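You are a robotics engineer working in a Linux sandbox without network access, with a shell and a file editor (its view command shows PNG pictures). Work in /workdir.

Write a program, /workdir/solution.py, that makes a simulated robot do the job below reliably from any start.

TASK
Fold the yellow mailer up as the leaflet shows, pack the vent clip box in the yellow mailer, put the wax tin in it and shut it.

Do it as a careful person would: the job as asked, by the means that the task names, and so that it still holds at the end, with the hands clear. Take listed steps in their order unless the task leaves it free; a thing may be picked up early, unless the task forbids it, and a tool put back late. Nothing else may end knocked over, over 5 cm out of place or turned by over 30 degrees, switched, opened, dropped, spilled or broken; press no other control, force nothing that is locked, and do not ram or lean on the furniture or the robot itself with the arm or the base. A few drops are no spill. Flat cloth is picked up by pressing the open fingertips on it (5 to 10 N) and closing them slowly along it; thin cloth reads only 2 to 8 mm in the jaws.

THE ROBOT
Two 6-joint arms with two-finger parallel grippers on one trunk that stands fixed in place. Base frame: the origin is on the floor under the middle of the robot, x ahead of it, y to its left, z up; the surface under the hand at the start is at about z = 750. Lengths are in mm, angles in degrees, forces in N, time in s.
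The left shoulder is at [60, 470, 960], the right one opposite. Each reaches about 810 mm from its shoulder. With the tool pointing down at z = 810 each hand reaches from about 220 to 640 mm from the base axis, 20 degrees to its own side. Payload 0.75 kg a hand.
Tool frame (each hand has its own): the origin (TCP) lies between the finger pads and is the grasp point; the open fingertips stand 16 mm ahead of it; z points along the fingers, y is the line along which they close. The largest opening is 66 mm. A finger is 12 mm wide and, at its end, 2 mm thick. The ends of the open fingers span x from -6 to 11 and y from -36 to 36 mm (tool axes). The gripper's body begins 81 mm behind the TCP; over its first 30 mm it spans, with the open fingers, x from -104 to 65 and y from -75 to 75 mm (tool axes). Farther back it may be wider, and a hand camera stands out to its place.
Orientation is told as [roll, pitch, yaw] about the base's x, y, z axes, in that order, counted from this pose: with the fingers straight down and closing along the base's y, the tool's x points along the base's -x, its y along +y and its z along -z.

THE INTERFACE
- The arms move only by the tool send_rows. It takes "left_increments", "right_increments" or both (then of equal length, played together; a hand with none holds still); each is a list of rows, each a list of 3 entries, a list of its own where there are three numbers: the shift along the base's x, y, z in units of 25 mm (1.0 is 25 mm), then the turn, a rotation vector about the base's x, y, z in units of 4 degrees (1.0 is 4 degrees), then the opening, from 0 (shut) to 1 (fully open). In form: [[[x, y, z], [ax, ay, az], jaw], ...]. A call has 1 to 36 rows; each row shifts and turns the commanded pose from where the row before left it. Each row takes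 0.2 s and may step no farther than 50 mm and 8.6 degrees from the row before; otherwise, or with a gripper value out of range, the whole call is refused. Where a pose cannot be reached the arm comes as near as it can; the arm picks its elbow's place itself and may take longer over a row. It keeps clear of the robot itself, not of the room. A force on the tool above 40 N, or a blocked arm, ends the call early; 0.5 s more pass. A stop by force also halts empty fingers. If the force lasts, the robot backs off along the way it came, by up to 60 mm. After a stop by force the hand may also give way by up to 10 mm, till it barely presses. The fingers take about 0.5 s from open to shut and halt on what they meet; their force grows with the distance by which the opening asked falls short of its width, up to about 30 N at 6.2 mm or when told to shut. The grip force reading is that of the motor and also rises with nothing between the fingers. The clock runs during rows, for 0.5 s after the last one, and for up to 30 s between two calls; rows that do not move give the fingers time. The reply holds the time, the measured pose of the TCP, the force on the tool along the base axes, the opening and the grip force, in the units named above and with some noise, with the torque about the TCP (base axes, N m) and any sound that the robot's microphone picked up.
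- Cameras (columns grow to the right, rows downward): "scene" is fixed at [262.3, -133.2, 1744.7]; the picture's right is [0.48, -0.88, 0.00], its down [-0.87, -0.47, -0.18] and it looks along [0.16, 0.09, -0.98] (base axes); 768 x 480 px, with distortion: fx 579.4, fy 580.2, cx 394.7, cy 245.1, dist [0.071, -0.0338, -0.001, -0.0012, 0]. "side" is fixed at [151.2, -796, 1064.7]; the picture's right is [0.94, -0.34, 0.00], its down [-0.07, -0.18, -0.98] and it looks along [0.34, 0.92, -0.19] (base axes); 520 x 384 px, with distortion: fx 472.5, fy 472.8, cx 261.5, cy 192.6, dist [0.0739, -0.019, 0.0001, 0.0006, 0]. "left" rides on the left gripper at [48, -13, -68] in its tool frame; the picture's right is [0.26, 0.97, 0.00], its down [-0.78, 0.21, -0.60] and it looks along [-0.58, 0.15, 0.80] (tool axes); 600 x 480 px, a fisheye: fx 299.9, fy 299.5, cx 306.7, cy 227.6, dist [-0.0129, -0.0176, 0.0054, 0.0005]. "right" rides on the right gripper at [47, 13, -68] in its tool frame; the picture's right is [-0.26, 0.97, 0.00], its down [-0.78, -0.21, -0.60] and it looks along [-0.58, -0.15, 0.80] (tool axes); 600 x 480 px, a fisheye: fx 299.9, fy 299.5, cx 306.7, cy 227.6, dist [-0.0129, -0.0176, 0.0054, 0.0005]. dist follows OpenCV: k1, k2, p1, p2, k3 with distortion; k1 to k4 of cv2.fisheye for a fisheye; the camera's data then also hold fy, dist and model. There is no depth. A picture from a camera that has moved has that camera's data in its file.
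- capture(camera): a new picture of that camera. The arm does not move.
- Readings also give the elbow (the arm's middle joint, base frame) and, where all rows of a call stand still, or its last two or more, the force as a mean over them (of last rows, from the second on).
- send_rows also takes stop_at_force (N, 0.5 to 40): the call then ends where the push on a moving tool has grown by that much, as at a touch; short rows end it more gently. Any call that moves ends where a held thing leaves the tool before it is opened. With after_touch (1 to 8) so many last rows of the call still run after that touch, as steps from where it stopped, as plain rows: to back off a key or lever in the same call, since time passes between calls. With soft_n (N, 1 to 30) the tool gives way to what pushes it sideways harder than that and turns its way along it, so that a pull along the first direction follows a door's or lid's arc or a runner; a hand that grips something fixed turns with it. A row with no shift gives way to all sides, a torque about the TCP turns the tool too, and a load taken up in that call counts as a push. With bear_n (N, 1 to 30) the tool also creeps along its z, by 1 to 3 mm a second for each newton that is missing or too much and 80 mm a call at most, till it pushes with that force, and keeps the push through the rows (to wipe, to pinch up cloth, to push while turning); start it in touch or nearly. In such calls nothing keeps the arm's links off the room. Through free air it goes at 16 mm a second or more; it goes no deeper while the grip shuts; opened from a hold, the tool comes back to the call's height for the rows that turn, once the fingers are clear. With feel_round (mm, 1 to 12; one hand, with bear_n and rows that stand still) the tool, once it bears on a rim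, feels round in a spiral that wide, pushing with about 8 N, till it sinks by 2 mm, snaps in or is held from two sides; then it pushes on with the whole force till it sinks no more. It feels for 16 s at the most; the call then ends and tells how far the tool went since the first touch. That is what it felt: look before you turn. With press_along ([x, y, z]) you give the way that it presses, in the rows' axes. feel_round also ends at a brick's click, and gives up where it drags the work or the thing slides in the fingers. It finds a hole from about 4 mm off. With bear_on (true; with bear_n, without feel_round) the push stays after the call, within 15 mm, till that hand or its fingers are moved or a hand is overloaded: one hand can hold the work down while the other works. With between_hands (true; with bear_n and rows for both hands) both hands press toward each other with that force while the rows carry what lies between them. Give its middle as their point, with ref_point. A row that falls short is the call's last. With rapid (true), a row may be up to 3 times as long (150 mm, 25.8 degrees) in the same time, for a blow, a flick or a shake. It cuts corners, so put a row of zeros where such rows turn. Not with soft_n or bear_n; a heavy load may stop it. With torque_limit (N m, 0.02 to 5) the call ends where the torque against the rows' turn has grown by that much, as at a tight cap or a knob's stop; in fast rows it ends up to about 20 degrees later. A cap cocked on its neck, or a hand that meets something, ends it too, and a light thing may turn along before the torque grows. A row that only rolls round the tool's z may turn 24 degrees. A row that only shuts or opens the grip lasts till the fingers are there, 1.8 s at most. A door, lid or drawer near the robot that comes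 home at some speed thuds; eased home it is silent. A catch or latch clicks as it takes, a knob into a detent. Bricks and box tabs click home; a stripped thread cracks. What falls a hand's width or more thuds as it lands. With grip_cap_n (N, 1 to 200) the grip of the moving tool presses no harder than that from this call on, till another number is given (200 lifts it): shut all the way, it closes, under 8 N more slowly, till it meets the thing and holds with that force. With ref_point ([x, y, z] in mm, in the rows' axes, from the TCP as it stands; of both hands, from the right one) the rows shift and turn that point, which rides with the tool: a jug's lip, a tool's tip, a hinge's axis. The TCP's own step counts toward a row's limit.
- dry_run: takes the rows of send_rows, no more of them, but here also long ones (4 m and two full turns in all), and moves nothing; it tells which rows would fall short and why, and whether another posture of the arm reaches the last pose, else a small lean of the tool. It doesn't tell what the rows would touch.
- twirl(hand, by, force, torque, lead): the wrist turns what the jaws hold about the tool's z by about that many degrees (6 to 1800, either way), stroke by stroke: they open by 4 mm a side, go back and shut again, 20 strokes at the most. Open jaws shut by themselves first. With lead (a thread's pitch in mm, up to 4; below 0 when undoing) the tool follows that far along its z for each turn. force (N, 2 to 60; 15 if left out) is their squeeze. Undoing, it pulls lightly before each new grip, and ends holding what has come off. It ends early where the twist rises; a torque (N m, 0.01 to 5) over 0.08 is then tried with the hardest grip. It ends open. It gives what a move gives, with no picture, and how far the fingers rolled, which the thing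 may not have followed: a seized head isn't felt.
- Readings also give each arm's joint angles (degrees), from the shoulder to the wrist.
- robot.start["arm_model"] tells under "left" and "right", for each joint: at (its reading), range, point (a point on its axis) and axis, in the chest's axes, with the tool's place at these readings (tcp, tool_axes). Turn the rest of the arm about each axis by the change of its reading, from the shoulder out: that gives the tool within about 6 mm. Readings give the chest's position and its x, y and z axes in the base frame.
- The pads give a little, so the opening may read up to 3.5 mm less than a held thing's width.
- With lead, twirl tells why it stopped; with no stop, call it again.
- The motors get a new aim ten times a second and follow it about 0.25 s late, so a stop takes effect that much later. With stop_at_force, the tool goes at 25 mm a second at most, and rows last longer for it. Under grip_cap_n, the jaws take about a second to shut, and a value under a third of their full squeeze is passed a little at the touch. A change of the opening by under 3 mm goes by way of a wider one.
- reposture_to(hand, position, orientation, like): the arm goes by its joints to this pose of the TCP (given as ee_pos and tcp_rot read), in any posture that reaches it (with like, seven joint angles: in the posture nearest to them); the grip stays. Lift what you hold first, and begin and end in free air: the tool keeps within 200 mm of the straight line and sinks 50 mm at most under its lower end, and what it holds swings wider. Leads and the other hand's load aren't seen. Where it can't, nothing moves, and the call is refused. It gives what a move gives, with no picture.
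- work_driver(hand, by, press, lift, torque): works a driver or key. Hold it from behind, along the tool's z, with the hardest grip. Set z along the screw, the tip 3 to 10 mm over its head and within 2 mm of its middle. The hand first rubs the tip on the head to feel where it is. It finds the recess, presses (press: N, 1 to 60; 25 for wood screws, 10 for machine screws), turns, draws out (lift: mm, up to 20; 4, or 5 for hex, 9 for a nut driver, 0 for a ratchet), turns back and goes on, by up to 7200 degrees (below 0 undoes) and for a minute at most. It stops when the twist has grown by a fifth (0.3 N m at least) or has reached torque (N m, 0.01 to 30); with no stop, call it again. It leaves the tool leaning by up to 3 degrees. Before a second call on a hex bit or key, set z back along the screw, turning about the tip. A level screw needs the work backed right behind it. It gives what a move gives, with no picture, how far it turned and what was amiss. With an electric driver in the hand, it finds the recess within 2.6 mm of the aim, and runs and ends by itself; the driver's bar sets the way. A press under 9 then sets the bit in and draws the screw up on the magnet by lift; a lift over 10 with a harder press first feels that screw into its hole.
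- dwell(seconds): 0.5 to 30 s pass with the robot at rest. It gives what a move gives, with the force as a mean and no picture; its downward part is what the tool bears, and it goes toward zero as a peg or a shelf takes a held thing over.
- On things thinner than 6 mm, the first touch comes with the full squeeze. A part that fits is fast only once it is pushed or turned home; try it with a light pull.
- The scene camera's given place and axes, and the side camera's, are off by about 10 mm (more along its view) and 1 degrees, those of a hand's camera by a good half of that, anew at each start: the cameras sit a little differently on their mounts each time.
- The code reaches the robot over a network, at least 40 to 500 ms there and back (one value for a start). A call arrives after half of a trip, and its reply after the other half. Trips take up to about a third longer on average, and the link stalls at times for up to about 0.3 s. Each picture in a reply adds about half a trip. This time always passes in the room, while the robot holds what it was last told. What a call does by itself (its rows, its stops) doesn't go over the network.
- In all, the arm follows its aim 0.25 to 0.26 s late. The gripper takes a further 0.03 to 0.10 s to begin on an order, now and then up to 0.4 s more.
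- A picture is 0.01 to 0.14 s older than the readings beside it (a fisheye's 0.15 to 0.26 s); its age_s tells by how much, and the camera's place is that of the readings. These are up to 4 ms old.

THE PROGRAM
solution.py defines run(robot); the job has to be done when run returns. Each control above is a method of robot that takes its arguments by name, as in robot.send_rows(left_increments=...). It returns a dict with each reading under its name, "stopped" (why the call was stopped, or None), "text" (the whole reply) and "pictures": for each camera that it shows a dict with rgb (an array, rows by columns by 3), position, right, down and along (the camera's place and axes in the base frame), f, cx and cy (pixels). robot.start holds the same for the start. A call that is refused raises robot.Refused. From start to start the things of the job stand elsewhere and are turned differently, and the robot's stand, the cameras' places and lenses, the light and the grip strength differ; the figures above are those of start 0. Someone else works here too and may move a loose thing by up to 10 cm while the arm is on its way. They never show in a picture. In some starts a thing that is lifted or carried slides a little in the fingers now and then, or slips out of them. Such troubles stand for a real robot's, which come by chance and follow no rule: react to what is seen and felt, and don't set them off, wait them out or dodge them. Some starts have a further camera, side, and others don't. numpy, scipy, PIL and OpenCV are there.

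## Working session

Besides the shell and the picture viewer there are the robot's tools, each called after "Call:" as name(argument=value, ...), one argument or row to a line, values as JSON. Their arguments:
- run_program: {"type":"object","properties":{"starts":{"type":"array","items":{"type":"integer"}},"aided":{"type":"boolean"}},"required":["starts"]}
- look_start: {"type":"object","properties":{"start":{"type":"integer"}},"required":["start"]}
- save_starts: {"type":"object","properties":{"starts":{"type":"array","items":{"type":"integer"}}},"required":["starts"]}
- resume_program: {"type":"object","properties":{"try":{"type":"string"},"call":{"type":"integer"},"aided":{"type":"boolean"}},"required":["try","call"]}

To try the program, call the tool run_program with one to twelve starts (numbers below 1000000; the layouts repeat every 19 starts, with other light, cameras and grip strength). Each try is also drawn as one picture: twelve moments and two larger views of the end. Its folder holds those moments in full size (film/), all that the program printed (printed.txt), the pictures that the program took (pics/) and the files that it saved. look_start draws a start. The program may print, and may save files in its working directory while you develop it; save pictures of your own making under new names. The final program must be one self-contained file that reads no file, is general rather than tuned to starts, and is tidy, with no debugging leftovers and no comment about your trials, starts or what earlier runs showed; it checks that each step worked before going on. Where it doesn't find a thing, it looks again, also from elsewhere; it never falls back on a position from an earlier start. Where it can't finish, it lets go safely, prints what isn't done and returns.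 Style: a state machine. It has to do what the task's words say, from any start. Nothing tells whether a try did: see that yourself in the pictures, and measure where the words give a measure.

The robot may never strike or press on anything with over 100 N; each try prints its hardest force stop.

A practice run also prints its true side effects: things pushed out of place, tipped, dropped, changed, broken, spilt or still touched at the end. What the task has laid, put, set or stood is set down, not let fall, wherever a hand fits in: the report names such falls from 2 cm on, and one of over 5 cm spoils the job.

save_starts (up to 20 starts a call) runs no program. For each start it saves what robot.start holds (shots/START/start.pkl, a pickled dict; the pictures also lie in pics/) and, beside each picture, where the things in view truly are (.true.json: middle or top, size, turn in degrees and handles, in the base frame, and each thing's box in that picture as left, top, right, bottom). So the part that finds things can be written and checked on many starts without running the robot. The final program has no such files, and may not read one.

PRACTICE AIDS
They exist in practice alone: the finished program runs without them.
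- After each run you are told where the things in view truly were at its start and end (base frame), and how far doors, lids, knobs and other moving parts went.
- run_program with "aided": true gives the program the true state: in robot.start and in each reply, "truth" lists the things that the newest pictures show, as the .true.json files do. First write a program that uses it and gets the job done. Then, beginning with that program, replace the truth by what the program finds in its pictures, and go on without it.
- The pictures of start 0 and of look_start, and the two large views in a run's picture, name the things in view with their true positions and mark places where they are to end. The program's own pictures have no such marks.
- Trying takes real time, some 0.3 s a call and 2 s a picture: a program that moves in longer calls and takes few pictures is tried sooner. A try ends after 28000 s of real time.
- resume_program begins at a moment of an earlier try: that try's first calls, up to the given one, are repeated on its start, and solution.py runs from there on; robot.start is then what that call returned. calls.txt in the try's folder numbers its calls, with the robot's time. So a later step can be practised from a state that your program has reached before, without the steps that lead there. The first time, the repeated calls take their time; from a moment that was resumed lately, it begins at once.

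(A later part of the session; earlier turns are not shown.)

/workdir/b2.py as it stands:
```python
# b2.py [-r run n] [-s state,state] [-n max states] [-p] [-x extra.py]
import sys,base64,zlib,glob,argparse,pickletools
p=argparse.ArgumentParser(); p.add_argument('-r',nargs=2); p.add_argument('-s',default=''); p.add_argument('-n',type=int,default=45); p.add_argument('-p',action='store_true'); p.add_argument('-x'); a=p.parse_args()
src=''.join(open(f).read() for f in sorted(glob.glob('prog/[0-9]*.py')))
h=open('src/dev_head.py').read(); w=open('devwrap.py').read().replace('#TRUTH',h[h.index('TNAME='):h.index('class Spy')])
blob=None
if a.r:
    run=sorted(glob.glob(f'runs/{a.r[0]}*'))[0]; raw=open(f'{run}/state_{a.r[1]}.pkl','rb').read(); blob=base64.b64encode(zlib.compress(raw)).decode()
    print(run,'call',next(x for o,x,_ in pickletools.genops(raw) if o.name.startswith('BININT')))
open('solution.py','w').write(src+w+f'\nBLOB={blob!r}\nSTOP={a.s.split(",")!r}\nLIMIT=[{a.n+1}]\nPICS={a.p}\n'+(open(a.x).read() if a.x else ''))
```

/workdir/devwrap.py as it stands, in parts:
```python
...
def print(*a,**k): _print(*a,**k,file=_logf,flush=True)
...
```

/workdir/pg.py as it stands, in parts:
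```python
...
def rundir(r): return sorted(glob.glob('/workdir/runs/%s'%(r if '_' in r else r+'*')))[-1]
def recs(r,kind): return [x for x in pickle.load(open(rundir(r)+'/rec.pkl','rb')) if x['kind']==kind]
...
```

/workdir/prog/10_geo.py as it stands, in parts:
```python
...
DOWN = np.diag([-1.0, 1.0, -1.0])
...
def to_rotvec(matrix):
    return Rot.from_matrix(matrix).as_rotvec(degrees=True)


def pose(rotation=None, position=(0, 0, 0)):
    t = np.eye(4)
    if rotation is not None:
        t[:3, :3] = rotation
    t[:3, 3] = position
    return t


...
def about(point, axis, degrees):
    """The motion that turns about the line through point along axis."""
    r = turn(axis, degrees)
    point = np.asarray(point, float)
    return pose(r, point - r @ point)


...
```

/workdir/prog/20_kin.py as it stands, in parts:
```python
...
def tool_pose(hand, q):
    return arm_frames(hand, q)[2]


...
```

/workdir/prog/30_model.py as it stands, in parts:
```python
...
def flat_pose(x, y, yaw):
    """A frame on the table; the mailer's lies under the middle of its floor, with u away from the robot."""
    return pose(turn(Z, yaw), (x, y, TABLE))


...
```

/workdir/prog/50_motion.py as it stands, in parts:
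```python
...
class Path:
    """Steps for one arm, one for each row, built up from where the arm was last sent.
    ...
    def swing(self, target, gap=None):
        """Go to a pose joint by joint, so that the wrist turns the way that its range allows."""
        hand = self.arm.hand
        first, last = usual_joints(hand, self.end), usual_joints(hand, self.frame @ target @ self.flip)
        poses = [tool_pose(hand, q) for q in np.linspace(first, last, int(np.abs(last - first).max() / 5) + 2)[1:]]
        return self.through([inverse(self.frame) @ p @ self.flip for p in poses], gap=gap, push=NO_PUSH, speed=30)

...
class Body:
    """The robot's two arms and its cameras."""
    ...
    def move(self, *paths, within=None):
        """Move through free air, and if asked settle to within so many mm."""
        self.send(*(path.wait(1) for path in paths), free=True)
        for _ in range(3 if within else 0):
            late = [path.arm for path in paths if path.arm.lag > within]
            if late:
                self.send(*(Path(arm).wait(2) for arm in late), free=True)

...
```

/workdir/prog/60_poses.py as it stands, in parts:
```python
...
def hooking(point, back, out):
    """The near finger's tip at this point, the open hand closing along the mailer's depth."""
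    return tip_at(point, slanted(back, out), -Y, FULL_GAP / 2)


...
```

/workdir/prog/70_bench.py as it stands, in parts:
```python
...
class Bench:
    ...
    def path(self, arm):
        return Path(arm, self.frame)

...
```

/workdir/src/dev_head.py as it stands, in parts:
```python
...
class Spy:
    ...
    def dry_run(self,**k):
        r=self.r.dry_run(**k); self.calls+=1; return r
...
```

```bash
cd /workdir && cat > k12.py <<'E'
from pg import *
for r in ('053_start4','053_start5','053_start2','053_start9','053_start11','052_start1','052_start8','052_start15','050_start0'):
    L=[x for x in recs(r,'look') if x['state']=='left_side']
    out=[]
    for x in L[1:3]:
        t=x['truth'][1]; names=list(x['slack'])
        out.append('%.1f %.1f ears %.0f %.0f'%(t['front'],t['back'],t['right front ear'],t['right back ear']))
    print(r,out)
E
python3 k12.py; for s in 3 11; do echo "#### $s"; awk '/^== .* lift_front/{c++} c==1' runs/053_start$s/log.txt | head -14 | cut -c1-320; done; cat prog/20_kin.py; sed -n 1,60p prog/45_track.py
```

```text
053_start4 ['76.1 71.0 ears 85 83', '90.5 84.5 ears 106 102']
053_start5 ['75.5 72.0 ears 88 83', '91.0 81.0 ears 101 89']
053_start2 ['75.1 71.2 ears 85 84', '87.8 87.8 ears 104 104']
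053_start9 ['76.8 70.5 ears 89 85', '84.6 83.3 ears 106 100']
053_start11 ['76.4 70.1 ears 88 86', '86.5 80.9 ears 102 97']
052_start1 ['75.5 71.6 ears 88 84', '87.3 84.5 ears 107 102']
052_start8 ['78.9 72.0 ears 95 71', '88.8 83.1 ears 114 88']
052_start15 ['76.6 72.6 ears 89 82', '84.4 83.4 ears 104 98']
050_start0 ['72.4 71.0 ears 88 84', '86.1 83.1 ears 104 100']
#### 3
== 6 lift_front call 85 t140
   press 1.8999999999999986 26.7
   ! 91 right hand out of reach, approached as far as the arm can: row 5 (row 5: the arm would meet the robot's body; short by 3.0 mm and 0.0 degrees)
   ! 92 right hand out of reach, approached as far as the arm can: row 1 (row 1: the arm would meet the robot's body; short by 7.0 mm and 1.0 degrees)
While creasing the front wall: a move ended early (the hand did not get there).
#### 11
== 6 lift_front call 85 t165
   press 3.1000000000000014 24.5
   ! 92 right hand out of reach, approached as far as the arm can: row 5 (row 5: the arm would meet the robot's body; short by 4.0 mm and 0.0 degrees)
   front up  [-61 -32 52] F[-7 -6 -2] w66.1 @94 M[2 -2 0] F 72
   look99 0.91/339 [4 -3 0] F 35
== 7 lift_back call 99 t193
   press 3.6999999999999993 30.1
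   tilted    [54 -38 125] F[-7 -5 3] w66.1 @108 M[34 2 -0] TILT[47 -0 78] F 56 B 78
   press 3.6000000000000014 30.6
   look116 0.86/346 [-1 3 -0] F 34 B 38
== 8 stand_front call 116 t231
   front bent [-12 31 32] F[-12 -12 11] w66.1 @119 F 140 LFE -6 RFE -6
   look125 0.87/360 [0 3 -0] F 85 B 38
== 9 stand_back call 125 t262


def arm_frames(hand, q):
    """Points and axes of the six joints, and the tool's pose, at joint angles q (degrees)."""
    s = SIDE[hand]
    axes = [-s * Z, Y, Y, Z, Y, Z]
    links = [(60, s * 470, 960), (0, 0, 0), (60, 0, 300), (0, 0, 300), (0, 0, 0), (0, 0, 0)]
    axes[3], axes[5] = -s * Z, -s * Z
    t = np.eye(4)
    points, directions = [], []
    for link, axis, angle in zip(links, axes, q):
        t = t @ pose(turn(axis, angle), link)
        points.append(t[:3, 3])
        directions.append(t[:3, :3] @ axis)
    return np.array(points), np.array(directions), t @ pose(None, (0, 0, 199.7))


def tool_pose(hand, q):
    return arm_frames(hand, q)[2]


def solve_joints(hand, target, near):
    """Joint angles that put the tool at target; the wrist is kept nearest to the angles near."""
    s = SIDE[hand]
    w = target[:3, 3] - 199.7 * target[:3, 2] - (60, s * 470, 960)
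    upper, fore, crook = math.hypot(60, 300), 300.0, math.atan2(60, 300)
    span = min(np.linalg.norm(w), upper + fore - 0.01)
    bend = math.acos(np.clip((span ** 2 - upper ** 2 - fore ** 2) / (2 * upper * fore), -1, 1))
    lean = math.atan2(math.hypot(w[0], w[1]), w[2])
    lean -= math.atan2(fore * math.sin(bend), upper + fore * math.cos(bend))
    q = np.degrees([-s * math.atan2(w[1], w[0]), lean - crook, bend + crook])
    r = (turn(Z, -s * q[0]) @ turn(Y, q[1] + q[2])).T @ target[:3, :3]
    wrists = []
    for flip in (1, -1):
        pitch = math.atan2(flip * math.hypot(r[0, 2], r[1, 2]), r[2, 2])
        roll = math.atan2(flip * r[1, 2], flip * r[0, 2])
        spin = math.atan2(flip * r[2, 1], -flip * r[2, 0])
        wrist = np.degrees([-s * roll, pitch, -s * spin])
        wrists.append(near[3:] + (wrist - near[3:] + 180) % 360 - 180)
    return np.r_[q, min(wrists, key=lambda a: np.abs(a - near[3:]).sum())]


def usual_joints(hand, target):
    """Joint angles for target with the wrist bent the way it is at the start."""
    q = solve_joints(hand, target, np.zeros(6))
    if q[4] < 0:
        q = q * (1, 1, 1, 1, -1, 1) + (0, 0, 0, 180, 0, 180)
    return (q + 180) % 360 - 180


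def jacobian(hand, q):
    """Shift of the TCP (mm) and turn of the tool (degrees) for one degree of each joint."""
    points, axes, tool = arm_frames(hand, q)
    return np.r_[np.cross(axes, tool[:3, 3] - points).T * math.pi / 180, axes.T]


def weight_torques(hand, q):
    """Rough torques (N m) with which the motors bear the arm's own weight."""
    p, axes, tool = arm_frames(hand, q)
    masses = [(0.8, 1, p[1] + 0.68 * (p[2] - p[1])), (0.32, 2, p[2] + 0.35 * (p[3] - p[2])),
              (0.41, 3, p[2] + 0.84 * (p[3] - p[2])), (0.115, 4, p[3] + 45 * tool[:3, 2]),
              (0.75, 5, p[3] + 100 * tool[:3, 2] - 10 * tool[:3, 0])]
    torques = np.zeros(6)
    for mass, link, centre in masses:
        arms = centre - p[:link + 1]
        torques[:link + 1] += (axes[:link + 1, 0] * arms[:, 1] - axes[:link + 1, 1] * arms[:, 0]) * mass * 0.00981
    return torques


def facing(along, camera_side):
    """Tool axes: fingers point along `along`, the hand camera sits toward `camera_side`."""
    z = unit(along)
    x = unit(np.asarray(camera_side, float) - z * np.dot(camera_side, z))
    return np.array([x, np.cross(z, x), z]).T


def between(a, b, t):
    """The pose a share t of the way from a to b."""
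    rotation = from_rotvec(to_rotvec(b[:3, :3] @ a[:3, :3].T) * t) @ a[:3, :3]
    return pose(rotation, a[:3, 3] + (b[:3, 3] - a[:3, 3]) * t)


# ---------------------------------------------------------------- following the mailer as it is folded

class Skin:
    """The card's surface as facets: both faces of each panel and its edges, in short pieces."""

    def __init__(self):
        points, owners, facets = [], [], []
        for owner, (name, (_, _, _, outline)) in enumerate(PANELS.items()):
            ring = np.concatenate([np.linspace(a, b, math.ceil(np.linalg.norm(b - a) / 14), endpoint=False)
                                   for a, b in zip(outline, np.roll(outline, -1, 0))])
            low = len(points) + np.arange(len(ring))
            high = low + len(ring)
            points += [np.r_[p, z] for z in (0, CARD) for p in ring]
            owners += [owner] * 2 * len(ring)
            facets += [(low, -Z, False), (high, Z, False)]
            sense = np.sign(cv2.contourArea(ring.astype(np.float32), oriented=True))
            for i, j in enumerate(np.roll(np.arange(len(ring)), -1)):
                normal = sense * np.cross(unit(np.r_[ring[j] - ring[i], 0]), Z)
                cut = all(outside(other, (ring[i] + ring[j]) / 2 + normal[:2]) > 0 for other in PANELS)
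                facets.append(([low[i], low[j], high[j], high[i]], normal, cut and abs(normal[0]) > 0.5))
        self.points, self.owners = np.array(points), np.array(owners)
        self.corners = [np.array(facet[0]) for facet in facets]
        self.normals, self.fluted = np.array([f[1] for f in facets]), np.array([f[2] for f in facets])
        self.centres = np.array([self.points[corners].mean(0) for corners in self.corners])
        self.facet_owners = self.owners[[corners[0] for corners in self.corners]]
        sides = np.array([corners for corners in self.corners if len(corners) == 4])
        self.edges = np.r_[sides[:, :2], sides[:, 2:]]

    def shape(self, frame, angles):
        """The panels' poses and the skin's points in the base frame."""
        poses = frame @ np.array(list(panel_poses(angles).values()))
        own = poses[self.owners]
        return poses, np.einsum('nij,nj->ni', own[:, :3, :3], self.points) + own[:, :3, 3]

    def seen_from(self, eye, poses):
        """The facets that face the eye, and among them the dark fluted edges that nothing hides."""
        eyes = np.array([apply(inverse(t), eye) for t in poses])
        facing_eye = ((eyes[self.facet_owners] - self.centres) * self.normals).sum(1) > 0
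        dark = np.flatnonzero(facing_eye & self.fluted)
        own = poses[self.facet_owners[dark]]
        spots = np.einsum('nij,nj->ni', own[:, :3, :3], self.centres[dark] + self.normals[dark]) + own[:, :3, 3]
        clear = np.ones(len(dark), bool)
        for name, t, e in zip(PANELS, poses, eyes):
            p = apply(inverse(t), spots)
            share = (CARD / 2 - p[:, 2]) / (e[2] - p[:, 2] + 1e-9)
            clear &= (share < 0) | (share > 1) | (outside(name, p + (e - p) * share[:, None]) > 0)
        return np.flatnonzero(facing_eye), dark[clear]


SKIN = Skin()


class View:
    """A picture as a map of yellowness, with the places left out where something may hide the mailer."""

    def __init__(self, picture, camera):
        self.lens, self.camera = Lens(picture), camera
        self.sway = 2.0 if self.lens.fisheye else 0.1       # by how many pixels the whole picture may be off
```

```bash
cd /workdir && sed -n 60,200p prog/45_track.py; cat prog/74_carry.py; grep -l dry_run *.py src/*.py
```

```text
        self.sway = 2.0 if self.lens.fisheye else 0.1       # by how many pixels the whole picture may be off
        rgb = smoothed(picture, 0.5)
        pure, value, chroma = purity(rgb), rgb.max(2), np.maximum(rgb[..., 1] - rgb[..., 2], 1)
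        self.yellow = np.clip((pure - 0.22) / 0.25, 0, 1)
        if not self.lens.fisheye:
            self.yellow *= np.clip(chroma / cv2.morphologyEx(chroma, cv2.MORPH_CLOSE, disc(2)) * 1.1, 0, 1)
        bright = np.percentile(value[pure > 0.4], 80) if (pure > 0.4).any() else 255
        foreign = ((value < 0.42 * bright) & (pure < 0.42)) | ((value < 0.7 * bright) & (pure < 0.09))
        foreign |= (rgb[..., 0] > 1.9 * rgb[..., 1]) & (pure < 0.3)
        width = 3 if self.lens.fisheye else 1
        foreign = cv2.morphologyEx(foreign.astype(np.uint8), cv2.MORPH_OPEN, disc(width))
        self.known = 1 - cv2.dilate(foreign, disc(width + 1)).astype(np.float32)

    def pixels(self, points, shift=0.0):
        return self.lens.project(apply(inverse(self.camera), points)) + shift

    def draw(self, poses, points, shift=0.0, zoom=2):
        """The yellowness that this view would show."""
        fixed = np.round(((self.pixels(points, shift) + 0.5) * zoom - 0.5) * 16).astype(np.int32)
        canvas = np.zeros(np.multiply(self.yellow.shape, zoom), np.uint8)
        for facets, shade in zip(SKIN.seen_from(self.camera[:3, 3], poses), (255, 100)):
            for facet in facets:
                cv2.fillPoly(canvas, [fixed[SKIN.corners[facet]]], shade, shift=4)
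        return cv2.resize(canvas, self.yellow.shape[::-1], interpolation=cv2.INTER_AREA).astype(np.float32) / 255

    def misfit(self, poses, points, shift=0.0):
        """How much (square mm) is drawn but not seen, less how much is both drawn and seen."""
        area = (np.linalg.norm(points.mean(0) - self.camera[:3, 3]) / self.lens.f[0]) ** 2
        return (self.draw(poses, points, shift, 1) * self.known * (1 - 2 * self.yellow)).sum() * area

    def match(self, poses, points, shift, reach):
        """For the edges that show in the drawing: where they are in the picture, within reach mm."""
        a, b = (self.pixels(points, shift)[SKIN.edges[:, k]] for k in (0, 1))
        length = np.linalg.norm(b - a, axis=1)
        middle, normal = (a + b) / 2, (b - a)[:, ::-1] * (1, -1) / np.maximum(length, 1e-6)[:, None]
        drawn = across(self.draw(poses, points, shift), middle, normal, 6)
        edges = np.flatnonzero((np.abs(drawn[:, 4] - drawn[:, 8]) > 0.55) & (length > 2)
                               & (across(self.known, middle, normal, 1).min(1) > 0.5 if reach < 4 else True))
        if not len(edges):
            return edges, middle[edges], normal[edges], 0
        drawn, middle, normal = drawn[edges], middle[edges], normal[edges]
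        drawn -= drawn.mean(1, keepdims=True)
        steps = max(4, round(2 * reach * self.lens.f[0] / np.linalg.norm(points.mean(0) - self.camera[:3, 3])))
        seen, known = (np.lib.stride_tricks.sliding_window_view(across(image, middle, normal, steps + 6), 13, 1)
                       for image in (self.yellow, self.known))
        score = np.einsum('nst,nt->ns', seen, drawn) / (drawn ** 2).sum(1, keepdims=True)
        rows = np.arange(len(edges))
        k = (np.minimum(score, 1.2) * (known.min(2) > 0.5) - 0.4 * np.linspace(-1, 1, 2 * steps + 1) ** 2).argmax(1)
        k = np.clip(k, 1, 2 * steps - 1)
        for _ in range(2):
            k = np.clip(k + np.argmax([score[rows, k + d] for d in (-1, 0, 1)], 0) - 1, 1, 2 * steps - 1)
        low, top, high = (score[rows, k + d] for d in (-1, 0, 1))
        good = (top > 0.25) & (top >= low) & (top >= high) & (known[rows, k].min(1) > 0.5)
        offset = (k - steps + 0.5 * (low - high) / np.minimum(low - 2 * top + high, -1e-4)) / 2
        return edges[good], (middle + normal * offset[:, None])[good], normal[good], (known[:, steps].min(1) > 0.5).sum()


def across(image, middles, normals, steps):
    """The image along each normal, so many half pixels to either side."""
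    at = (middles[:, None] + normals[:, None] * (np.arange(-steps, steps + 1) / 2)[:, None]).astype(np.float32)
    return cv2.remap(image, at[..., 0], at[..., 1], cv2.INTER_LINEAR)


class Fit:
    """The mailer's place and crease angles, fitted to views; spreads tell how far each crease may be off."""

    def __init__(self, views, frame, angles, spreads):
        self.views, self.fixed, self.names = views, dict(angles), list(spreads)
        self.first = np.r_[flat_place(frame), [angles[name] for name in spreads], np.zeros(2 * len(views))]
        self.spread = np.r_[30, 30, 10, list(spreads.values()), np.repeat([view.sway for view in views], 2)]
        self.x = self.first.copy()
        self.share = self.count = 0

    def state(self, x):
        return flat_pose(*x[:3]), {**self.fixed, **dict(zip(self.names, x[3:]))}

    def shifts(self, x):
        return x[3 + len(self.names):].reshape(-1, 2)

    def refine(self, reach):
        """Find the edges within reach mm and fit to them."""
        shape = SKIN.shape(*self.state(self.x))
        found = [view.match(*shape, shift, reach) for view, shift in zip(self.views, self.shifts(self.x))]

        def errors(x):
            points = SKIN.shape(*self.state(x))[1]
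            return np.concatenate([((view.pixels(points[SKIN.edges[edges]], shift).mean(1) - pixels) * normals).sum(1)
                                   for view, shift, (edges, pixels, normals, _)
                                   in zip(self.views, self.shifts(x), found)])

        error = errors(self.x)
        slopes = np.array([errors(self.x + step) - error for step in np.eye(len(self.x)) * 0.1]) * 10
        change, scale = np.zeros(len(self.x)), max(0.7, reach / 5)
        for k in range(10):
            weighted = slopes / (1 + ((error + change @ slopes) / (scale * max(1, 4 - k))) ** 2) / max(1.5, scale) ** 2
            normal = weighted @ slopes.T + np.diag(self.spread ** -2.0)
            change = np.linalg.solve(normal, -weighted @ error - (self.x - self.first) / self.spread ** 2)
        self.x = self.x + change
        self.doubt = np.sqrt(np.diag(np.linalg.inv(normal)))
        self.count = (np.abs(error + change @ slopes) < 1.5).sum()
        self.share = self.count / max(1, sum(part[3] for part in found))

    def scan(self, name):
        """Try the whole range of one crease."""
        k = 3 + self.names.index(name)
        angles = np.r_[self.x[k], 2:95 if name == 'lid' else 150:8]

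        def cost(x):
            shape = SKIN.shape(*self.state(x))
            return (sum(view.misfit(*shape, shift) for view, shift in zip(self.views, self.shifts(x)))
                    + 3 * abs(x[k] - self.first[k]))

        self.x = min((np.r_[self.x[:k], angle, self.x[k + 1:]] for angle in angles), key=cost)

    def search(self, view):
        """Look for the mailer all over a view from above."""
        cell, box = 4.0, (100, 700, -450, 450)
        seen = top_view(view.lens, view.camera, view.known * (2 * view.yellow - 1), box, TABLE + 30, cell)
        here, best = self.x.copy(), -np.inf
        window = (here[0] - 140, here[0] + 260, here[1] - 240, here[1] + 240)
        seen = cv2.copyMakeBorder(seen, 20, 20, 20, 20, cv2.BORDER_CONSTANT)
        for yaw in range(-44, 45, 4):
            x = np.r_[here[:2], yaw, here[3:]]
            drawn = top_view(view.lens, view.camera, view.draw(*SKIN.shape(*self.state(x)), zoom=1), window, TABLE + 30, cell)
            _, score, _, at = cv2.minMaxLoc(cv2.matchTemplate(seen, drawn, cv2.TM_CCORR))
            if score > best:
                best, self.x = score, np.r_[box[0] + (at[1] - 20) * cell + 140, box[2] + (at[0] - 20) * cell + 240, x[2:]]
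        self.first[:3] = self.x[:3]

    def settle(self):
        self.refine(24)
        self.refine(14)
        for name, spread in zip(self.names, self.spread[3:]):
            if spread > 20:
                self.scan(name)
        for reach in (14, 8, 5, 3):
            self.refine(reach)
        return self


# ---------------------------------------------------------------- carrying the two things

GRIP_HEIGHT = 7.0       # of the fingertips over the foot of a thing
JOINT_LOW, JOINT_HIGH = np.array([-170, -95, 8, -170, 14, -170]), np.array([170, 68, 160, 170, 120, 170])


class Packer(Folder):
    """Picking things up and setting them down."""

    def in_mailer(self, place):
        """A place on the table in the mailer's frame."""
        return flat_place(inverse(self.frame) @ flat_pose(*place))

    def is_inside(self, place):
        return (np.abs(self.in_mailer(place)[:2]) < (HALF_DEPTH, HALF_WIDTH)).all()

    def foot(self, place):
        return TABLE + CARD * self.is_inside(place)

    def grip_for(self, arm, thing, place, gap):
        """The place (x, y, yaw) of the hand for taking a thing: clear of the card and easy for the wrist."""
        def cost(yaw):
            tool = packing((place[0], place[1], yaw), self.foot(place) + GRIP_HEIGHT)
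            q, balls = usual_joints(arm.hand, tool), hand_balls(arm, gap)
            points = apply(inverse(self.frame) @ tool, balls[:, :3])
            room = min((card_distance(points + (0, 0, up), self.angles) - balls[:, 3])[points[:, 2] + up > 15].min()
                       for up in (0, 15, 30, 50))
            strain = np.maximum(np.maximum(JOINT_LOW - q, q - JOINT_HIGH), 0).sum()
            strain += np.linalg.norm(tool_pose(arm.hand, q)[:3, 3] - tool[:3, 3])
            return abs((yaw + 10 * arm.side + 180) % 360 - 180) + 25 * max(0, 12 - room) + 30 * strain

        yaws = range(-170, 180, 10) if thing.round else (place[2], place[2] + 180)
        return np.r_[place[:2], min(yaws, key=cost)]

    def take(self, thing, arm, place):
        """Pick a thing up, after a last look from just above it."""
        body, gap = self.body, min(FULL_GAP, thing.width + 16)
        for k in range(4):
            grip = self.grip_for(arm, thing, place, gap)
            hold = packing(grip, self.foot(place) + GRIP_HEIGHT)
            hover = lifted(hold, 75 if self.is_inside(place) else 50)
            way = Path(arm) if k else self.path(arm).swing(GATE, gap=FULL_GAP)
            body.move(self.base(way).swing(lifted(hold, 100)).to(hover), within=1.5)
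            seen = self.spot(thing, arm, place, self.foot(place))
            if seen is None:
                body.move(Path(arm).to(lifted(hold, 100)))
                self.withdraw(arm)
                raise Trouble('the %s is no longer where it was' % thing.name)
            near, place = np.linalg.norm(seen[:2] - place[:2]) < 12 and abs(sin(seen[2] - place[2])) < 0.2, seen
            if near:
                break
        else:
            raise Trouble('the %s does not stay in its place' % thing.name)
        grip = np.r_[place[:2], grip[2] + (0 if thing.round else (place[2] - grip[2] + 90) % 180 - 90)]
        hold = packing(grip, self.foot(place) + GRIP_HEIGHT)
        body.move(Path(arm).to(lifted(hold, 22), gap=gap, speed=12), within=1.5)
        body.move(Path(arm).to(hold, speed=6))
        self.carried = (thing, arm, hold)
        body.send(Path(arm).to(gap=thing.width - 2, rows=2).to(gap=0).wait(2))
        self.see('held', a=arm)
        self.check_load()

    @staticmethod
    def base(path):
        """The same path, to be continued in the base frame."""
        path.frame = path.flip = np.eye(4)
        return path

    def check_load(self):
        thing, arm, _ = self.carried
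        if not thing.width - 6 < arm.width < thing.width + 3:
            raise Trouble('the %s is not in the fingers' % thing.name)

    def carry(self, path, within=None):
        self.body.move(path, within=within)
        self.check_load()

    def set_down(self, put):
        thing, arm, _ = self.carried
        self.carry(Path(arm).to(lifted(put, 9), speed=10), within=1.5)
        self.body.send(Path(arm).to(put, push=(0, 0, -2), speed=3).wait(1))
        self.see('put', a=arm)
        self.body.send(Path(arm).to(gap=thing.width + 6, push=NO_PUSH).wait(3))
        self.carried = None
        self.body.move(Path(arm).to(lifted(put, 25), speed=8).to(lifted(put, 75), speed=14).to(gap=FULL_GAP))

    def put_back(self):
        """Break off carrying: a thing that is still in the fingers goes back to where it was taken."""
        thing, arm, hold = self.carried
        self.holding.pop(arm.hand, None)
        up = Path(arm).by((0, 0, max(0, hold[2, 3] + 80 - arm.aim[2, 3])), speed=10)
        if arm.width > thing.width - 6:
            self.body.move(up.swing(lifted(hold, 80)))
            self.set_down(hold)
        else:
            self.carried = None
            self.body.move(up.to(gap=FULL_GAP))
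        self.withdraw(arm)

    def withdraw(self, arm):
        self.body.move(self.path(arm).swing(GATE).swing(REST, gap=FULL_GAP))

    def move_aside(self, thing, place, spot):
        arm = self.left if place[1] > 0 else self.right
        self.take(thing, arm, place)
        put = packing(np.r_[spot, -10 * arm.side], TABLE + GRIP_HEIGHT)
        self.carry(Path(arm).by((0, 0, 20), speed=8))
        way = Path(arm).swing(lifted(put, 20))
        way.steps = [(lifted(t, put[2, 3] + 20 - t[2, 3]), gap, push) for t, gap, push in way.steps]
        self.carry(way)
        self.set_down(put)
        self.withdraw(arm)

    def put_in(self, thing, place):
        """Carry a thing to its berth in the mailer, and give the place where it is then seen."""
        arm = self.left if (thing.berth if self.is_inside(place) else place[1]) > 0 else self.right
        self.take(thing, arm, place)
        self.carry(Path(arm).by((0, 0, TABLE + 85 - arm.aim[2, 3] + TIP), speed=12))
        over = packing((3, thing.berth, 0), 88)
        if not self.is_inside(place):
            self.carry(self.path(arm).swing(GATE))
        self.carry(Path(arm).to(self.frame @ moved((-15, 0, 0), over)).wait(1))
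        self.holding[arm.hand] = 'thing'
        self.look()
        del self.holding[arm.hand]
        tips = apply(arm.tool, (FINGER_X, 0, TIP))
        held = self.spot(thing, arm, tips, tips[2] - GRIP_HEIGHT, 70, 0.55)
        ahead = 0 if held is None else np.clip((held[:2] - tips[:2]) @ self.frame[:2, 0], -12, 12)
        self.note('ahead', ahead)
        put = self.frame @ packing((3 - ahead, thing.berth, 0), CARD + GRIP_HEIGHT + 1)
        self.carry(Path(arm).to(lifted(put, 75), speed=12), within=1.5)
        self.set_down(put)
        place = self.spot(thing, arm, put[:2, 3], TABLE + CARD, 80)
        self.body.move(Path(arm).by((-20, 0, 10)))
        self.body.move(self.path(arm).to(GATE).swing(REST))
        return place
exp13.py
src/dev_head.py
```

```bash
cd /workdir && grep -n -A8 "def dry" src/dev_head.py | head -30; cat > x1.py <<'E'
def run(robot):
    body=Body(robot); arm=body.arms['right']
    body.move(Path(body.arms['left']).swing(pose(DOWN,(290,340,1050))), Path(arm).swing(flat_pose(352,0,0)@hooking((-100,-35,100),12,8)))
    def short(T):
        b=tool_pose('right',arm.sent); rows=[[((T[:3,3]-b[:3,3])/25).tolist(),(to_rotvec(T[:3,:3]@b[:3,:3].T)/4).tolist(),1.0]]
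        t=robot.dry_run(right_increments=rows)['text']; return t
    first=True
    for y,z,lean,out,yaw in [(y,-8,13,8,0) for y in (40,0,-40,-80,-120)]+[(-35,-8,l,8,0) for l in (7,10,16,20)]+[(-35,-8,13,o,0) for o in (-15,20,35)]+[(-35,-8,13,8,w) for w in (-30,-15,15,30)]+[(-35,2,17,8,0),(-35,12,20,10,0),(-35,25,25,12,0),(-35,34,30,14,0)]:
        lo,hi=200,290
        for k in range(7):
            x=(lo+hi)/2; t=short(about((x,y,0),Z,yaw)@flat_pose(0,0,0)@hooking((x,y,z),lean,out))
            if first: print(x,t[:400])
            if 'short' in t and 'by' in t: lo=x
            else: hi=x
        first=False; print(y,z,lean,out,yaw,'min x %.1f'%hi)
E
python3 b2.py -x x1.py
```

```text
53:    def dry_run(self,**k):
54-        r=self.r.dry_run(**k); self.calls+=1; return r
55-    def angles(self):
56-        if 'yellow mailer' not in self.truth: return ''
57-        x,ang=truth_state(self.truth,self.fresh,True); x=x if np.abs(x[3:]).max()>1.5 else x[:3]; fr={TNAME.get(n[14:]) for n in self.fresh}
58-        return 'M%s '%x+' '.join('%s%s %.0f'%(SHORT[n],'' if n in fr else '?',ang[n]) for n in CREASES if abs(ang.get(n,0))>=2.5)
59-def dump_state(spy,name,obj):
60-    _reg(); body=obj.body; r=body.robot; body.robot=None
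61-    pickle.dump((spy.calls,obj,spy.truth),open('state_%s.pkl'%name,'wb')); body.robot=r
```

Call:
run_program(
  starts=[3],
  aided=true,
)

```text
start 3: the program ran to its end; ended at 29 s after 141 calls; force stops 0; side effects: none; picture: runs/054_start3/film.png
truly, at the start (base frame, mm): yellow mailer middle [349.0, 2.0, 751.0], turned -70.0 degrees; vent clip box middle [565.0, 209.0, 758.0], turned 127.0 degrees; yellow mailer inside top [353.0, 4.0, 753.0], turned -70.0 degrees; wax tin middle [460.0, -253.0, 758.0], turned 92.0 degrees; blue helmet middle [446.0, 690.0, 879.0], turned -90.0 degrees; yellow mailer right front ear middle [317.0, -127.0, 751.0], turned to -0.0 degrees (shut 90.0, open 0.0); yellow mailer right outer wall middle [391.0, -114.0, 751.0], turned to -0.0 degrees (shut 90.0, open 0.0); yellow mailer right wall top middle [402.0, -144.0, 751.0], turned to -0.0 degrees (shut 90.0, open 0.0); yellow mailer right inner wall middle [413.0, -175.0, 751.0], turned to -0.0 degrees (shut 90.0, open 0.0); yellow mailer front wall middle [278.0, -24.0, 751.0], turned to 0.0 degrees (shut 90.0, open 0.0); yellow mailer right back ear middle [457.0, -76.0, 751.0], turned to 0.0 degrees (shut 90.0, open 0.0); yellow mailer back wall middle [421.0, 28.0, 751.0], turned to -0.0 degrees (shut 90.0, open 0.0); yellow mailer right lid wing middle [526.0, -44.0, 751.0], turned to 0.0 degrees (shut 90.0, open 0.0); pivot cap middle [380.0, 465.0, 756.0], turned -90.0 degrees; yellow mailer left front ear middle [242.0, 80.0, 751.0], turned to -0.0 degrees (shut 90.0, open 0.0); spoiler middle [315.0, 450.0, 758.0], turned -90.0 degrees
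truly, at the end (base frame, mm): yellow mailer middle [349.0, 2.0, 751.0], turned -70.0 degrees; vent clip box middle [565.0, 209.0, 758.0], turned 127.0 degrees; yellow mailer inside top [353.0, 4.0, 753.0], turned -70.0 degrees; wax tin middle [460.0, -253.0, 758.0], turned 92.0 degrees; yellow mailer front wall middle [278.0, -24.0, 751.0], turned to 0.0 degrees (shut 90.0, open 0.0); yellow mailer right front ear middle [317.0, -127.0, 751.0], turned to -0.0 degrees (shut 90.0, open 0.0); yellow mailer left front ear middle [242.0, 80.0, 751.0], turned to -0.0 degrees (shut 90.0, open 0.0); yellow mailer right outer wall middle [391.0, -114.0, 751.0], turned to -0.0 degrees (shut 90.0, open 0.0); yellow mailer back wall middle [421.0, 28.0, 751.0], turned to -0.0 degrees (shut 90.0, open 0.0); yellow mailer left outer wall middle [308.0, 118.0, 751.0], turned to -0.0 degrees (shut 90.0, open 0.0); yellow mailer right wall top middle [402.0, -144.0, 751.0], turned to -0.0 degrees (shut 90.0, open 0.0); yellow mailer right back ear middle [457.0, -76.0, 751.0], turned to 0.0 degrees (shut 90.0, open 0.0); yellow mailer left wall top middle [297.0, 149.0, 751.0], turned to -0.0 degrees (shut 90.0, open 0.0); yellow mailer right inner wall middle [413.0, -175.0, 751.0], turned to -0.0 degrees (shut 90.0, open 0.0); yellow mailer left back ear middle [382.0, 131.0, 751.0], turned to 0.0 degrees (shut 90.0, open 0.0); yellow mailer left inner wall middle [286.0, 179.0, 751.0], turned to -0.0 degrees (shut 90.0, open 0.0)
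truly, parts that move: yellow mailer right front ear turns from 90 (shut) to 0 (open) degrees: -0 at the start, -0 to -0 on the way, -0 at the end; yellow mailer right outer wall turns from 90 (shut) to 0 (open) degrees: -0 at the start, -0 to -0 on the way, -0 at the end; yellow mailer right wall top turns from 90 (shut) to 0 (open) degrees: -0 at the start, -0 to -0 on the way, -0 at the end; yellow mailer right inner wall turns from 90 (shut) to 0 (open) degrees: -0 at the start, -0 to -0 on the way, -0 at the end; yellow mailer front wall turns from 90 (shut) to 0 (open) degrees: 0 at the start, 0 to 0 on the way, 0 at the end; yellow mailer right back ear turns from 90 (shut) to 0 (open) degrees: 0 at the start, 0 to 0 on the way, 0 at the end; yellow mailer back wall turns from 90 (shut) to 0 (open) degrees: -0 at the start, -0 to -0 on the way, -0 at the end; yellow mailer right lid wing turns from 90 (shut) to 0 (open) degrees: 0 at the start, 0 to 0 on the way, 0 at the end
```

```bash
cd /workdir && cat runs/054_start3/log.txt; grep -h -E "off|calib" runs/05[23]*/log.txt | cut -c1-200; python3 - <<'E'
from pg import *
for r in ('053_start3','053_start11','053_start2','053_start4','053_start5','053_start9','052_start1','052_start8','052_start15'):
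    M=pickle.load(open(rundir(r)+'/moves.pkl','rb')) if os.path.exists(rundir(r)+'/moves.pkl') else []
    P=[x for x in recs(r,'path') if x['label']=='lift_front']
    c=P[0]['call']
    print(r,P[0]['frame'][:2,3],[ (m[0],m[2]['right_ee_pos']) for m in M if c+3<=m[0]<=c+6 and 'right_increments' in m[1]])
E
```

```text
245.0 every row is in reach
222.5 right hand would fall short: row 1 (row 1: the arm would meet the robot's body; short by 26.0 mm and 0.0 degrees; no clear posture reaches the last pose from here; it does with the tool turned by [-1.0, 15.0, 2.0] degrees about the base axes)
233.75 right hand would fall short: row 1 (row 1: the arm would meet the robot's body; short by 21.0 mm and 0.0 degrees; no clear posture reaches the last pose from here; it does with the tool turned by [-11.0, 10.0, -1.0] degrees about the base axes)
239.375 right hand would fall short: row 1 (row 1: the arm would meet the robot's body; short by 13.0 mm and 0.0 degrees; no clear posture reaches the last pose from here; it does with the tool turned by [-11.0, 10.0, -1.0] degrees about the base axes)
242.1875 every row is in reach
240.78125 right hand would fall short: row 1 (row 1: the arm would meet the robot's body; short by 7.0 mm and 0.0 degrees; no clear posture reaches the last pose from here; it does with the tool turned by [-11.0, 10.0, -1.0] degrees about the base axes)
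241.484375 right hand would fall short: row 1 (row 1: the arm would meet the robot's body; short by 6.0 mm and 0.0 degrees; no clear posture reaches the last pose from here; it does with the tool turned by [-11.0, 10.0, -1.0] degrees about the base axes)
40 -8 13 8 0 min x 242.2
0 -8 13 8 0 min x 242.2
-40 -8 13 8 0 min x 242.9
-80 -8 13 8 0 min x 242.2
-120 -8 13 8 0 min x 242.9
-35 -8 7 8 0 min x 231.6
-35 -8 10 8 0 min x 237.3
-35 -8 16 8 0 min x 248.5
-35 -8 20 8 0 min x 256.2
-35 -8 13 -15 0 min x 242.9
-35 -8 13 20 0 min x 242.9
-35 -8 13 35 0 min x 278.0
-35 -8 13 8 -30 min x 245.7
-35 -8 13 8 -15 min x 246.4
-35 -8 13 8 15 min x 242.2
-35 -8 13 8 30 min x 236.6
-35 2 17 8 0 min x 246.4
-35 12 20 10 0 min x 247.1
-35 25 25 12 0 min x 233.0
-35 34 30 14 0 min x 235.9
   calib [0.4 0.9 0.5 0.6 0.7 0.7] 10 [ 0.6  0.1 -0.  -2.1 -1.1  2.5] [ 0.   0.2 -0.4 -0.  -0.   0.4]
   off [ 2.8 -0. ] edge 256 blank [353 -0 21]
   calib [0.5 1.6 0.8 0.8 0.7 0.8] 10 [-0.2  0.  -0.1  0.8 -0.5  4.5] [-0.7 -0.2  0.4  0.5  0.4 -2.9]
   off [ 2.3 -2.3] edge 256 blank [367 131 8]
   calib [1.2 2.  0.8 0.9 0.5 0.8] 10 [-1.4 -0.   0.1  2.8 -0.3  0. ] [ 0.2  0.   0.1 -0.8 -0.7 -1.8]
   off [ 3.1 -1.3] edge 257 blank [378 115 15]
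   calib [1.  1.6 0.7 1.  0.7 0.8] 10 [-0.6  0.3 -0.2 -0.3  1.1 -1.7] [ 0.1  0.  -0.1  0.2 -0.8  1.4]
   off [2.  2.2] edge 253 blank [357 -109 -6]
   calib [1.  1.2 0.9 0.6 0.6 1.1] 10 [-0.5 -0.1 -0.1  3.5 -1.3  1.8] [-0.4  0.   0.2 -2.   2.1 -1.7]
   off [-1.7 -5.5] edge 255 blank [351 -79 3]
   calib [0.7 2.5 1.  0.9 1.3 0.7] 10 [ 1.7  0.7 -0.9 -4.9 -1.   4.6] [ 0.3  0.3 -0.2 -1.9 -1.2 -0.6]
   off [ 5.6 -0.7] edge 260 blank [349 64 -16]
   calib [1.  1.2 1.1 0.6 0.7 0.4] 10 [ 2.6  0.1 -0.3 -5.3 -2.6 -1.1] [-1.2 -0.  -0.1  1.8  0.2 -0.1]
   off [ 5.5 -0.9] edge 258 blank [349 2 20]
   calib [1.1 1.9 0.4 0.8 0.8 0.7] 10 [-1.4  0.  -0.1  2.8 -0.3 -0. ] [ 0.2  0.1 -0.  -0.9 -0.7 -1.8]
   off [ 3.5 -1.3] edge 257 blank [378 115 15]
   calib [0.6 1.9 0.3 0.7 0.5 0.4] 10 [-0.5 -0.1  0.2 -0.2  0.3 -0.3] [-0.1 -0.4  0.2  2.  -1.8 -1.2]
   off [2.6 3.7] edge 256 blank [381 16 -25]
   calib [1.  1.4 0.7 0.5 0.6 0.5] 10 [-1.2  0.1 -0.1  1.9  0.2 -2. ] [ 0.9 -0.  -0.  -1.7 -1.6 -0.3]
   off [ 3.7 -0.1] edge 258 blank [367 -27 -19]
053_start3 [352.91   0.59] [(91, [267.7, -28.2, 776.9]), (92, [267.6, -28.3, 776.7])]
053_start11 [351.53 -10.41] [(92, [266.2, -35.3, 774.8])]
053_start2 [354.88  31.8 ] [(66, [273.9, -7.0, 763.6]), (67, [314.7, -5.4, 825.4])]
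053_start4 [352.28  30.18] [(127, [271.9, -7.6, 791.0]), (130, [273.1, -6.6, 766.6])]
053_start5 [350.8   20.04] [(131, [274.1, -19.5, 763.9])]
053_start9 [352.   -11.69] [(110, [273.4, -53.9, 790.4]), (113, [275.8, -53.9, 765.0])]
052_start1 [352.28   0.68] [(116, [272.8, -35.3, 764.4]), (117, [313.2, -33.8, 825.7])]
052_start8 [350.4 -25.3] [(86, [272.9, -63.3, 764.7]), (87, [314.8, -62.6, 825.7])]
052_start15 [353.11  30.51] [(128, [271.4, 1.2, 766.0]), (129, [310.8, 6.0, 827.1])]
```

```bash
cd /workdir && for r in runs/05[23]*; do echo -n "$r: "; awk '/^==/{s=$3} /^   press/{printf "%s %.0f>%.0f; ", s,$2,$3} /force/{printf "[%s STOP] ", s}' $r/log.txt; echo; done; python3 - <<'E'
from pg import *
for r in ('053_start2','053_start5','053_start11','053_start9'):
    M=pickle.load(open(rundir(r)+'/moves.pkl','rb'))
    P=[x for x in recs(r,'path') if x['label']=='left_ears']
    c=P[0]['call']
    for m in M:
        if c<=m[0]<=c+3: print(r,m[0],list(m[1]),m[2]['right_ee_pos'],m[2]['right_ft_force'],m[2]['stopped'])
E
```

```text
runs/052_start1: 
runs/052_start15: 
runs/052_start4: 
runs/052_start8: 
runs/053_start11: lift_front 3>24; lift_back 4>30; lift_back 4>31; left_ears 3>33; [left_ears STOP] [left_ears STOP] left_ears -0>30; 
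runs/053_start2: lift_front 4>27; lift_back 4>30; lift_back 0>31; left_ears 6>32; [left_ears STOP] [left_ears STOP] left_ears 2>32; 
runs/053_start3: lift_front 2>27; lift_front 5>28; lift_front 5>27; 
runs/053_start4: lift_front 4>28; lift_back 3>31; lift_back 8>35; left_ears 5>33; 
runs/053_start5: lift_front 3>26; lift_back 5>28; lift_back 2>32; left_ears -0>32; [left_ears STOP] [left_ears STOP] left_ears -2>29; 
runs/053_start9: lift_front 5>27; lift_back 5>28; lift_back 3>30; left_ears -3>31; 
053_start2 126 ['right_increments'] [350.9, -133.7, 784.5] [-3.5, -3.6, 3.9] None
053_start2 127 ['right_increments'] [350.5, -135.8, 774.7] [-5.4, -6.1, 24.8] None
053_start2 128 ['right_increments'] [350.6, -135.9, 774.6] [-2.8, -6.5, 32.4] None
053_start2 129 ['left_increments'] [350.5, -135.6, 775.1] [-0.4, -1.0, 4.3] stopped in row 4 (right hand): the force on the tool passed its limit at 44 N (the readings are from after the stop); the commanded pose is now the measured one
053_start5 193 ['right_increments'] [342.9, -147.3, 782.3] [-5.8, -3.7, 3.6] None
053_start5 194 ['right_increments'] [341.9, -148.5, 769.5] [-7.7, -10.8, 31.5] None
053_start5 195 ['right_increments'] [341.9, -148.5, 769.5] [-9.1, -12.7, 32.4] None
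053_start5 196 ['left_increments'] [342.0, -147.7, 770.2] [0.3, -1.8, 5.2] stopped in row 4 (right hand): the force on the tool passed its limit at 41 N (the readings are from after the stop); the commanded pose is now the measured one
053_start11 154 ['right_increments'] [357.9, -175.4, 781.5] [-4.0, -3.9, 4.0] None
053_start11 155 ['right_increments'] [356.8, -177.6, 770.4] [-8.6, -7.8, 27.6] None
053_start11 156 ['right_increments'] [356.9, -177.6, 770.3] [-5.6, -9.5, 33.1] None
053_start11 157 ['left_increments'] [357.2, -177.4, 771.3] [-0.1, -1.6, 4.0] stopped in row 4 (right hand): the force on the tool passed its limit at 43 N (the readings are from after the stop); the commanded pose is now the measured one
053_start9 175 ['right_increments'] [352.8, -178.1, 787.6] [-4.6, -3.5, 3.7] None
053_start9 176 ['right_increments'] [352.7, -180.0, 774.5] [-7.7, -11.2, 33.9] None
053_start9 177 ['right_increments'] [352.8, -180.0, 774.5] [-12.1, -10.7, 31.0] None
053_start9 178 ['left_increments'] [352.8, -179.8, 774.5] [-11.4, -10.5, 29.9] None
```

```bash
cd /workdir && for r in 053_start2 053_start9 053_start11 052_start1 052_start15; do echo "#### $r"; awk '/^== .* right_wing/{c++} c>=1' runs/$r/log.txt | cut -c1-150; done
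```

```text
#### 053_start2
== 18 right_wing call 289 t647
   look300 0.85/180 [3 -9 2] e[3 1 0] B 86(82) LID 0(6)
   wing      [44 -56 110] F[8 4 -0] w12.5 @303 M[-7 1 -2] B 82 LID 4 RW 162
   look309 0.87/162 [-0 -7 -0] e[4 1 -0] B 86(82) LID 0(5) RW 87(96)
   look314 0.85/272 [-2 -6 0] e[2 1 0]
== 19 left_wing call 314 t700
   look323 0.77/128 [-5 -11 -0] e[2 1 0] LID 0(5)
   wing      [44 57 112] F[7 -1 0] w12.3 @327 M[-7 -3 2] LW 161
   look333 0.82/134 [-10 -14 2] e[2 0 0] LW 95 RW 105(96)
== 20 fold_tuck call 333 t742
   tuck      [22 -19 150] F[-2 -0 15] w1.9 @339 M[-9 -2 -1] LID 12 TUCK 86 RW 96
   look346 0.88/233 [-24 -20 -2] e[2 1 0] TUCK 51 RW 106(96)
== 21 shut_lid call 346 t778
   12 118    [27 -20 136] F[-5 -5 6] w24.4 @349 M[-7 -2 -2] LID 9 TUCK 118 RW 95
   58 118    [-26 -14 98] F[-1 1 7] w24.4 @351 M[-4 -0 -2] B 91 LID 53 TUCK 118 RW 95
   72 112    [-33 -18 76] F[1 1 4] w25.4 @353 M[4 -3 -2] B 91 LID 73 TUCK 97 RW 95
   home      [-47 -21 55] F[-2 -4 16] w48.4 @355 M[-1 -5 -2] B 91 LID 92 TUCK 88 RW 95
   squared   [-39 -21 54] F[-2 -8 6] w27.8 @357 M[-2 -4 -2] F 89 B 91 LID 92 TUCK 88 RW 95
   look364 0.92/245 [-21 -24 -4] e[2 1 -0] LID 89 TUCK 88 RW 106(95)
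== 22 retire call 364 t827
The mailer is folded, packed and shut.
end t836
#### 053_start9
== 19 right_wing call 332 t737
   look340 0.79/126 [6 -4 2] e[2 1 0] B 86(82) LID 0(6)
   wing      [46 -56 112] F[8 2 -6] w11.5 @343 M[-6 -0 -2] B 82 LID 5 RW 163
   look349 0.76/110 [3 -3 -0] e[4 2 0] B 87(82) LID 0(5) RW 97
   look354 0.77/216 [0 -3 0]
== 20 left_wing call 354 t787
   look362 0.78/126 [-2 -10 0] e[3 0 0] LID 0(4) RW 103(96)
   wing      [45 55 111] F[8 -4 -5] w12.2 @368 M[-7 -3 2] LW 162 RW 96
   look374 0.79/110 [-7 -12 2] e[2 -0 1] LW 96
== 21 fold_tuck call 374 t830
   tuck      [23 -22 149] F[-3 -3 18] w1.9 @380 M[-9 -2 -0] LID 13 TUCK 85
   look388 0.80/202 [-21 -19 -1] TUCK 50 RW 101(96)
== 22 shut_lid call 388 t867
   12 118    [28 -18 137] F[-4 -4 7] w23.9 @393 LID 10 TUCK 116 RW 96
   58 118    [-25 -16 95] F[-0 1 7] w23.9 @395 B 91 LID 56 TUCK 113 RW 96
   72 112    [-31 -16 77] F[0 1 4] w25.5 @397 M[4 0 -0] B 91 LID 71 TUCK 100 RW 96
   home      [-46 -21 55] F[1 1 16] w47.9 @399 M[-0 -3 -1] B 91 LID 92 TUCK 88 RW 96
   squared   [-37 -21 54] F[-4 -10 10] w28.3 @401 M[-1 -2 -1] F 89 B 91 LID 92 TUCK 88 RW 96
   look408 0.86/229 [-19 -20 -1] LID 90 TUCK 84 RW 101(96)
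== 23 retire call 408 t917
The mailer is folded, packed and shut.
end t927
#### 053_start11
== 19 right_wing call 315 t652
   look326 0.83/153 [1 -13 1]
   wing      [44 -56 111] F[5 2 -6] w11.8 @329 M[-5 1 -2] RW 162
   look335 0.82/130 [-3 -11 -0] RW 95
   look340 0.78/222 [-4 -12 -0]
== 20 left_wing call 340 t700
   look347 0.81/163 [-8 -17 -1] RW 102(96)
   wing      [45 56 112] F[6 -2 -6] w12.2 @351 M[-5 -2 2] LW 161 RW 96
   look357 0.87/141 [-12 -20 1] LW 95 RW 106(96)
== 21 fold_tuck call 357 t735
   tuck      [25 -21 149] F[-2 1 12] w1.9 @362 M[-5 -0 -0] LID 10 TUCK 85 RW 96
   look370 0.84/223 [-18 -23 -0] TUCK 49 RW 109(96)
== 22 shut_lid call 370 t768
   12 118    [24 -19 137] F[-8 -7 7] w24.3 @375 M[-3 -1 -1] LID 9 TUCK 112 RW 96
   58 118    [-26 -16 98] F[-1 2 6] w24.3 @377 B 91 LID 54 TUCK 112 RW 96
   72 112    [-32 -17 78] F[0 0 5] w24.7 @379 M[4 -1 -1] B 91 LID 71 TUCK 99 RW 96
   home      [-48 -22 55] F[0 -1 16] w48.3 @381 M[-0 -3 -2] B 91 LID 92 TUCK 88 RW 96
   squared   [-39 -22 54] F[-3 -3 7] w27.6 @383 M[-2 -3 -2] F 89 B 91 LID 92 TUCK 88 RW 96
   look390 0.92/183 [-17 -27 -3] LID 115 TUCK 112 RW 109(96)
== 23 retire call 390 t814
The mailer is folded, packed and shut.
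end t822
#### 052_start1
== 17 right_wing call 312 t745
   look322 0.81/191 [12 -16 2]
   wing      [44 -55 110] F[4 3 -0] w12.1 @325 M[-2 2 -1] RW 161
   look331 0.86/227 [10 -13 1] RW 96
   look336 0.87/350 [10 -13 1]
== 18 left_wing call 336 t796
   look344 0.83/192 [10 -16 -0] RW 99(94)
   wing      [45 56 111] F[6 -2 -7] w12.0 @347 M[-2 -4 1] LW 160 RW 94
   look353 0.85/189 [9 -19 1] LW 93 RW 99(94)
== 19 fold_tuck call 353 t835
   tuck      [28 -22 149] F[-2 -2 14] w1.9 @357 LID 10 TUCK 86 RW 94
   look365 0.86/313 [7 -20 -1] TUCK 50
== 20 shut_lid call 365 t869
   12 118    [25 -11 135] F[-6 -5 7] w23.2 @368 LID 9 TUCK 118
   ! 369 stopped in row 7 (right hand): the held thing left the tool; the commanded pose is now the measured one
   58 118    [-25 -9 93] F[1 2 3] w24.1 @371 M[-3 -0 -0] B 91 LID 56 TUCK 123
   72 112    [-34 -10 69] F[1 0 6] w23.6 @373 M[3 -1 -0] B 91 LID 78 TUCK 98
   home      [-45 -12 54] F[-2 -4 25] w48.0 @375 F 81 LID 93 TUCK 87
   look381 0.92/292 [6 -19 -2] LID 90 TUCK 84
== 21 retire call 381 t911
The mailer is folded, packed and shut.
end t919
#### 052_start15
== 18 right_wing call 331 t713
   look338 0.78/166 [-2 -20 3] e[-4 0 -0]
   wing      [45 -56 111] F[8 4 -0] w12.4 @343 M[0 1 -3] RW 161
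   look349 0.79/160 [-6 -18 0] e[-4 1 -0] RW 93
   look354 0.82/276 [-5 -18 1] e[-4 0 -0]
== 19 left_wing call 354 t761
   look361 0.82/182 [-13 -20 0] e[-4 0 -0]
   wing      [46 59 110] F[5 -0 -7] w11.9 @364 M[-0 -3 3] LW 160
   look370 0.81/163 [-18 -24 3] e[-5 0 -0] F 86(82) LW 96 RW 99(94)
== 20 fold_tuck call 370 t798
   tuck      [24 -22 150] F[-2 -1 14] w1.8 @377 M[-8 -4 -0] F 82 TUCK 87 RW 94
   look385 0.81/246 [-33 -30 2] e[-5 0 -0] LID 7(1) TUCK 48
== 21 shut_lid call 385 t834
   12 118    [27 -11 136] F[-4 -6 8] w23.7 @389 M[5 -1 0] F 82 B 90 TUCK 114
   58 118    [-21 -10 96] F[1 3 4] w23.5 @391 M[5 -1 -0] F 82 B 91 LID 57 TUCK 114
   72 112    [-30 -10 75] F[0 2 6] w24.8 @393 M[8 -0 1] F 82 B 91 LID 74 TUCK 98
   home      [-46 -14 55] F[-2 -4 19] w48.5 @395 M[2 -3 -0] F 82 B 91 LID 92 TUCK 88
   look401 0.83/172 [-35 -32 1] e[-5 0 -0] LID 89 TUCK 87
== 22 retire call 401 t875
The mailer is folded, packed and shut.
end t884
```

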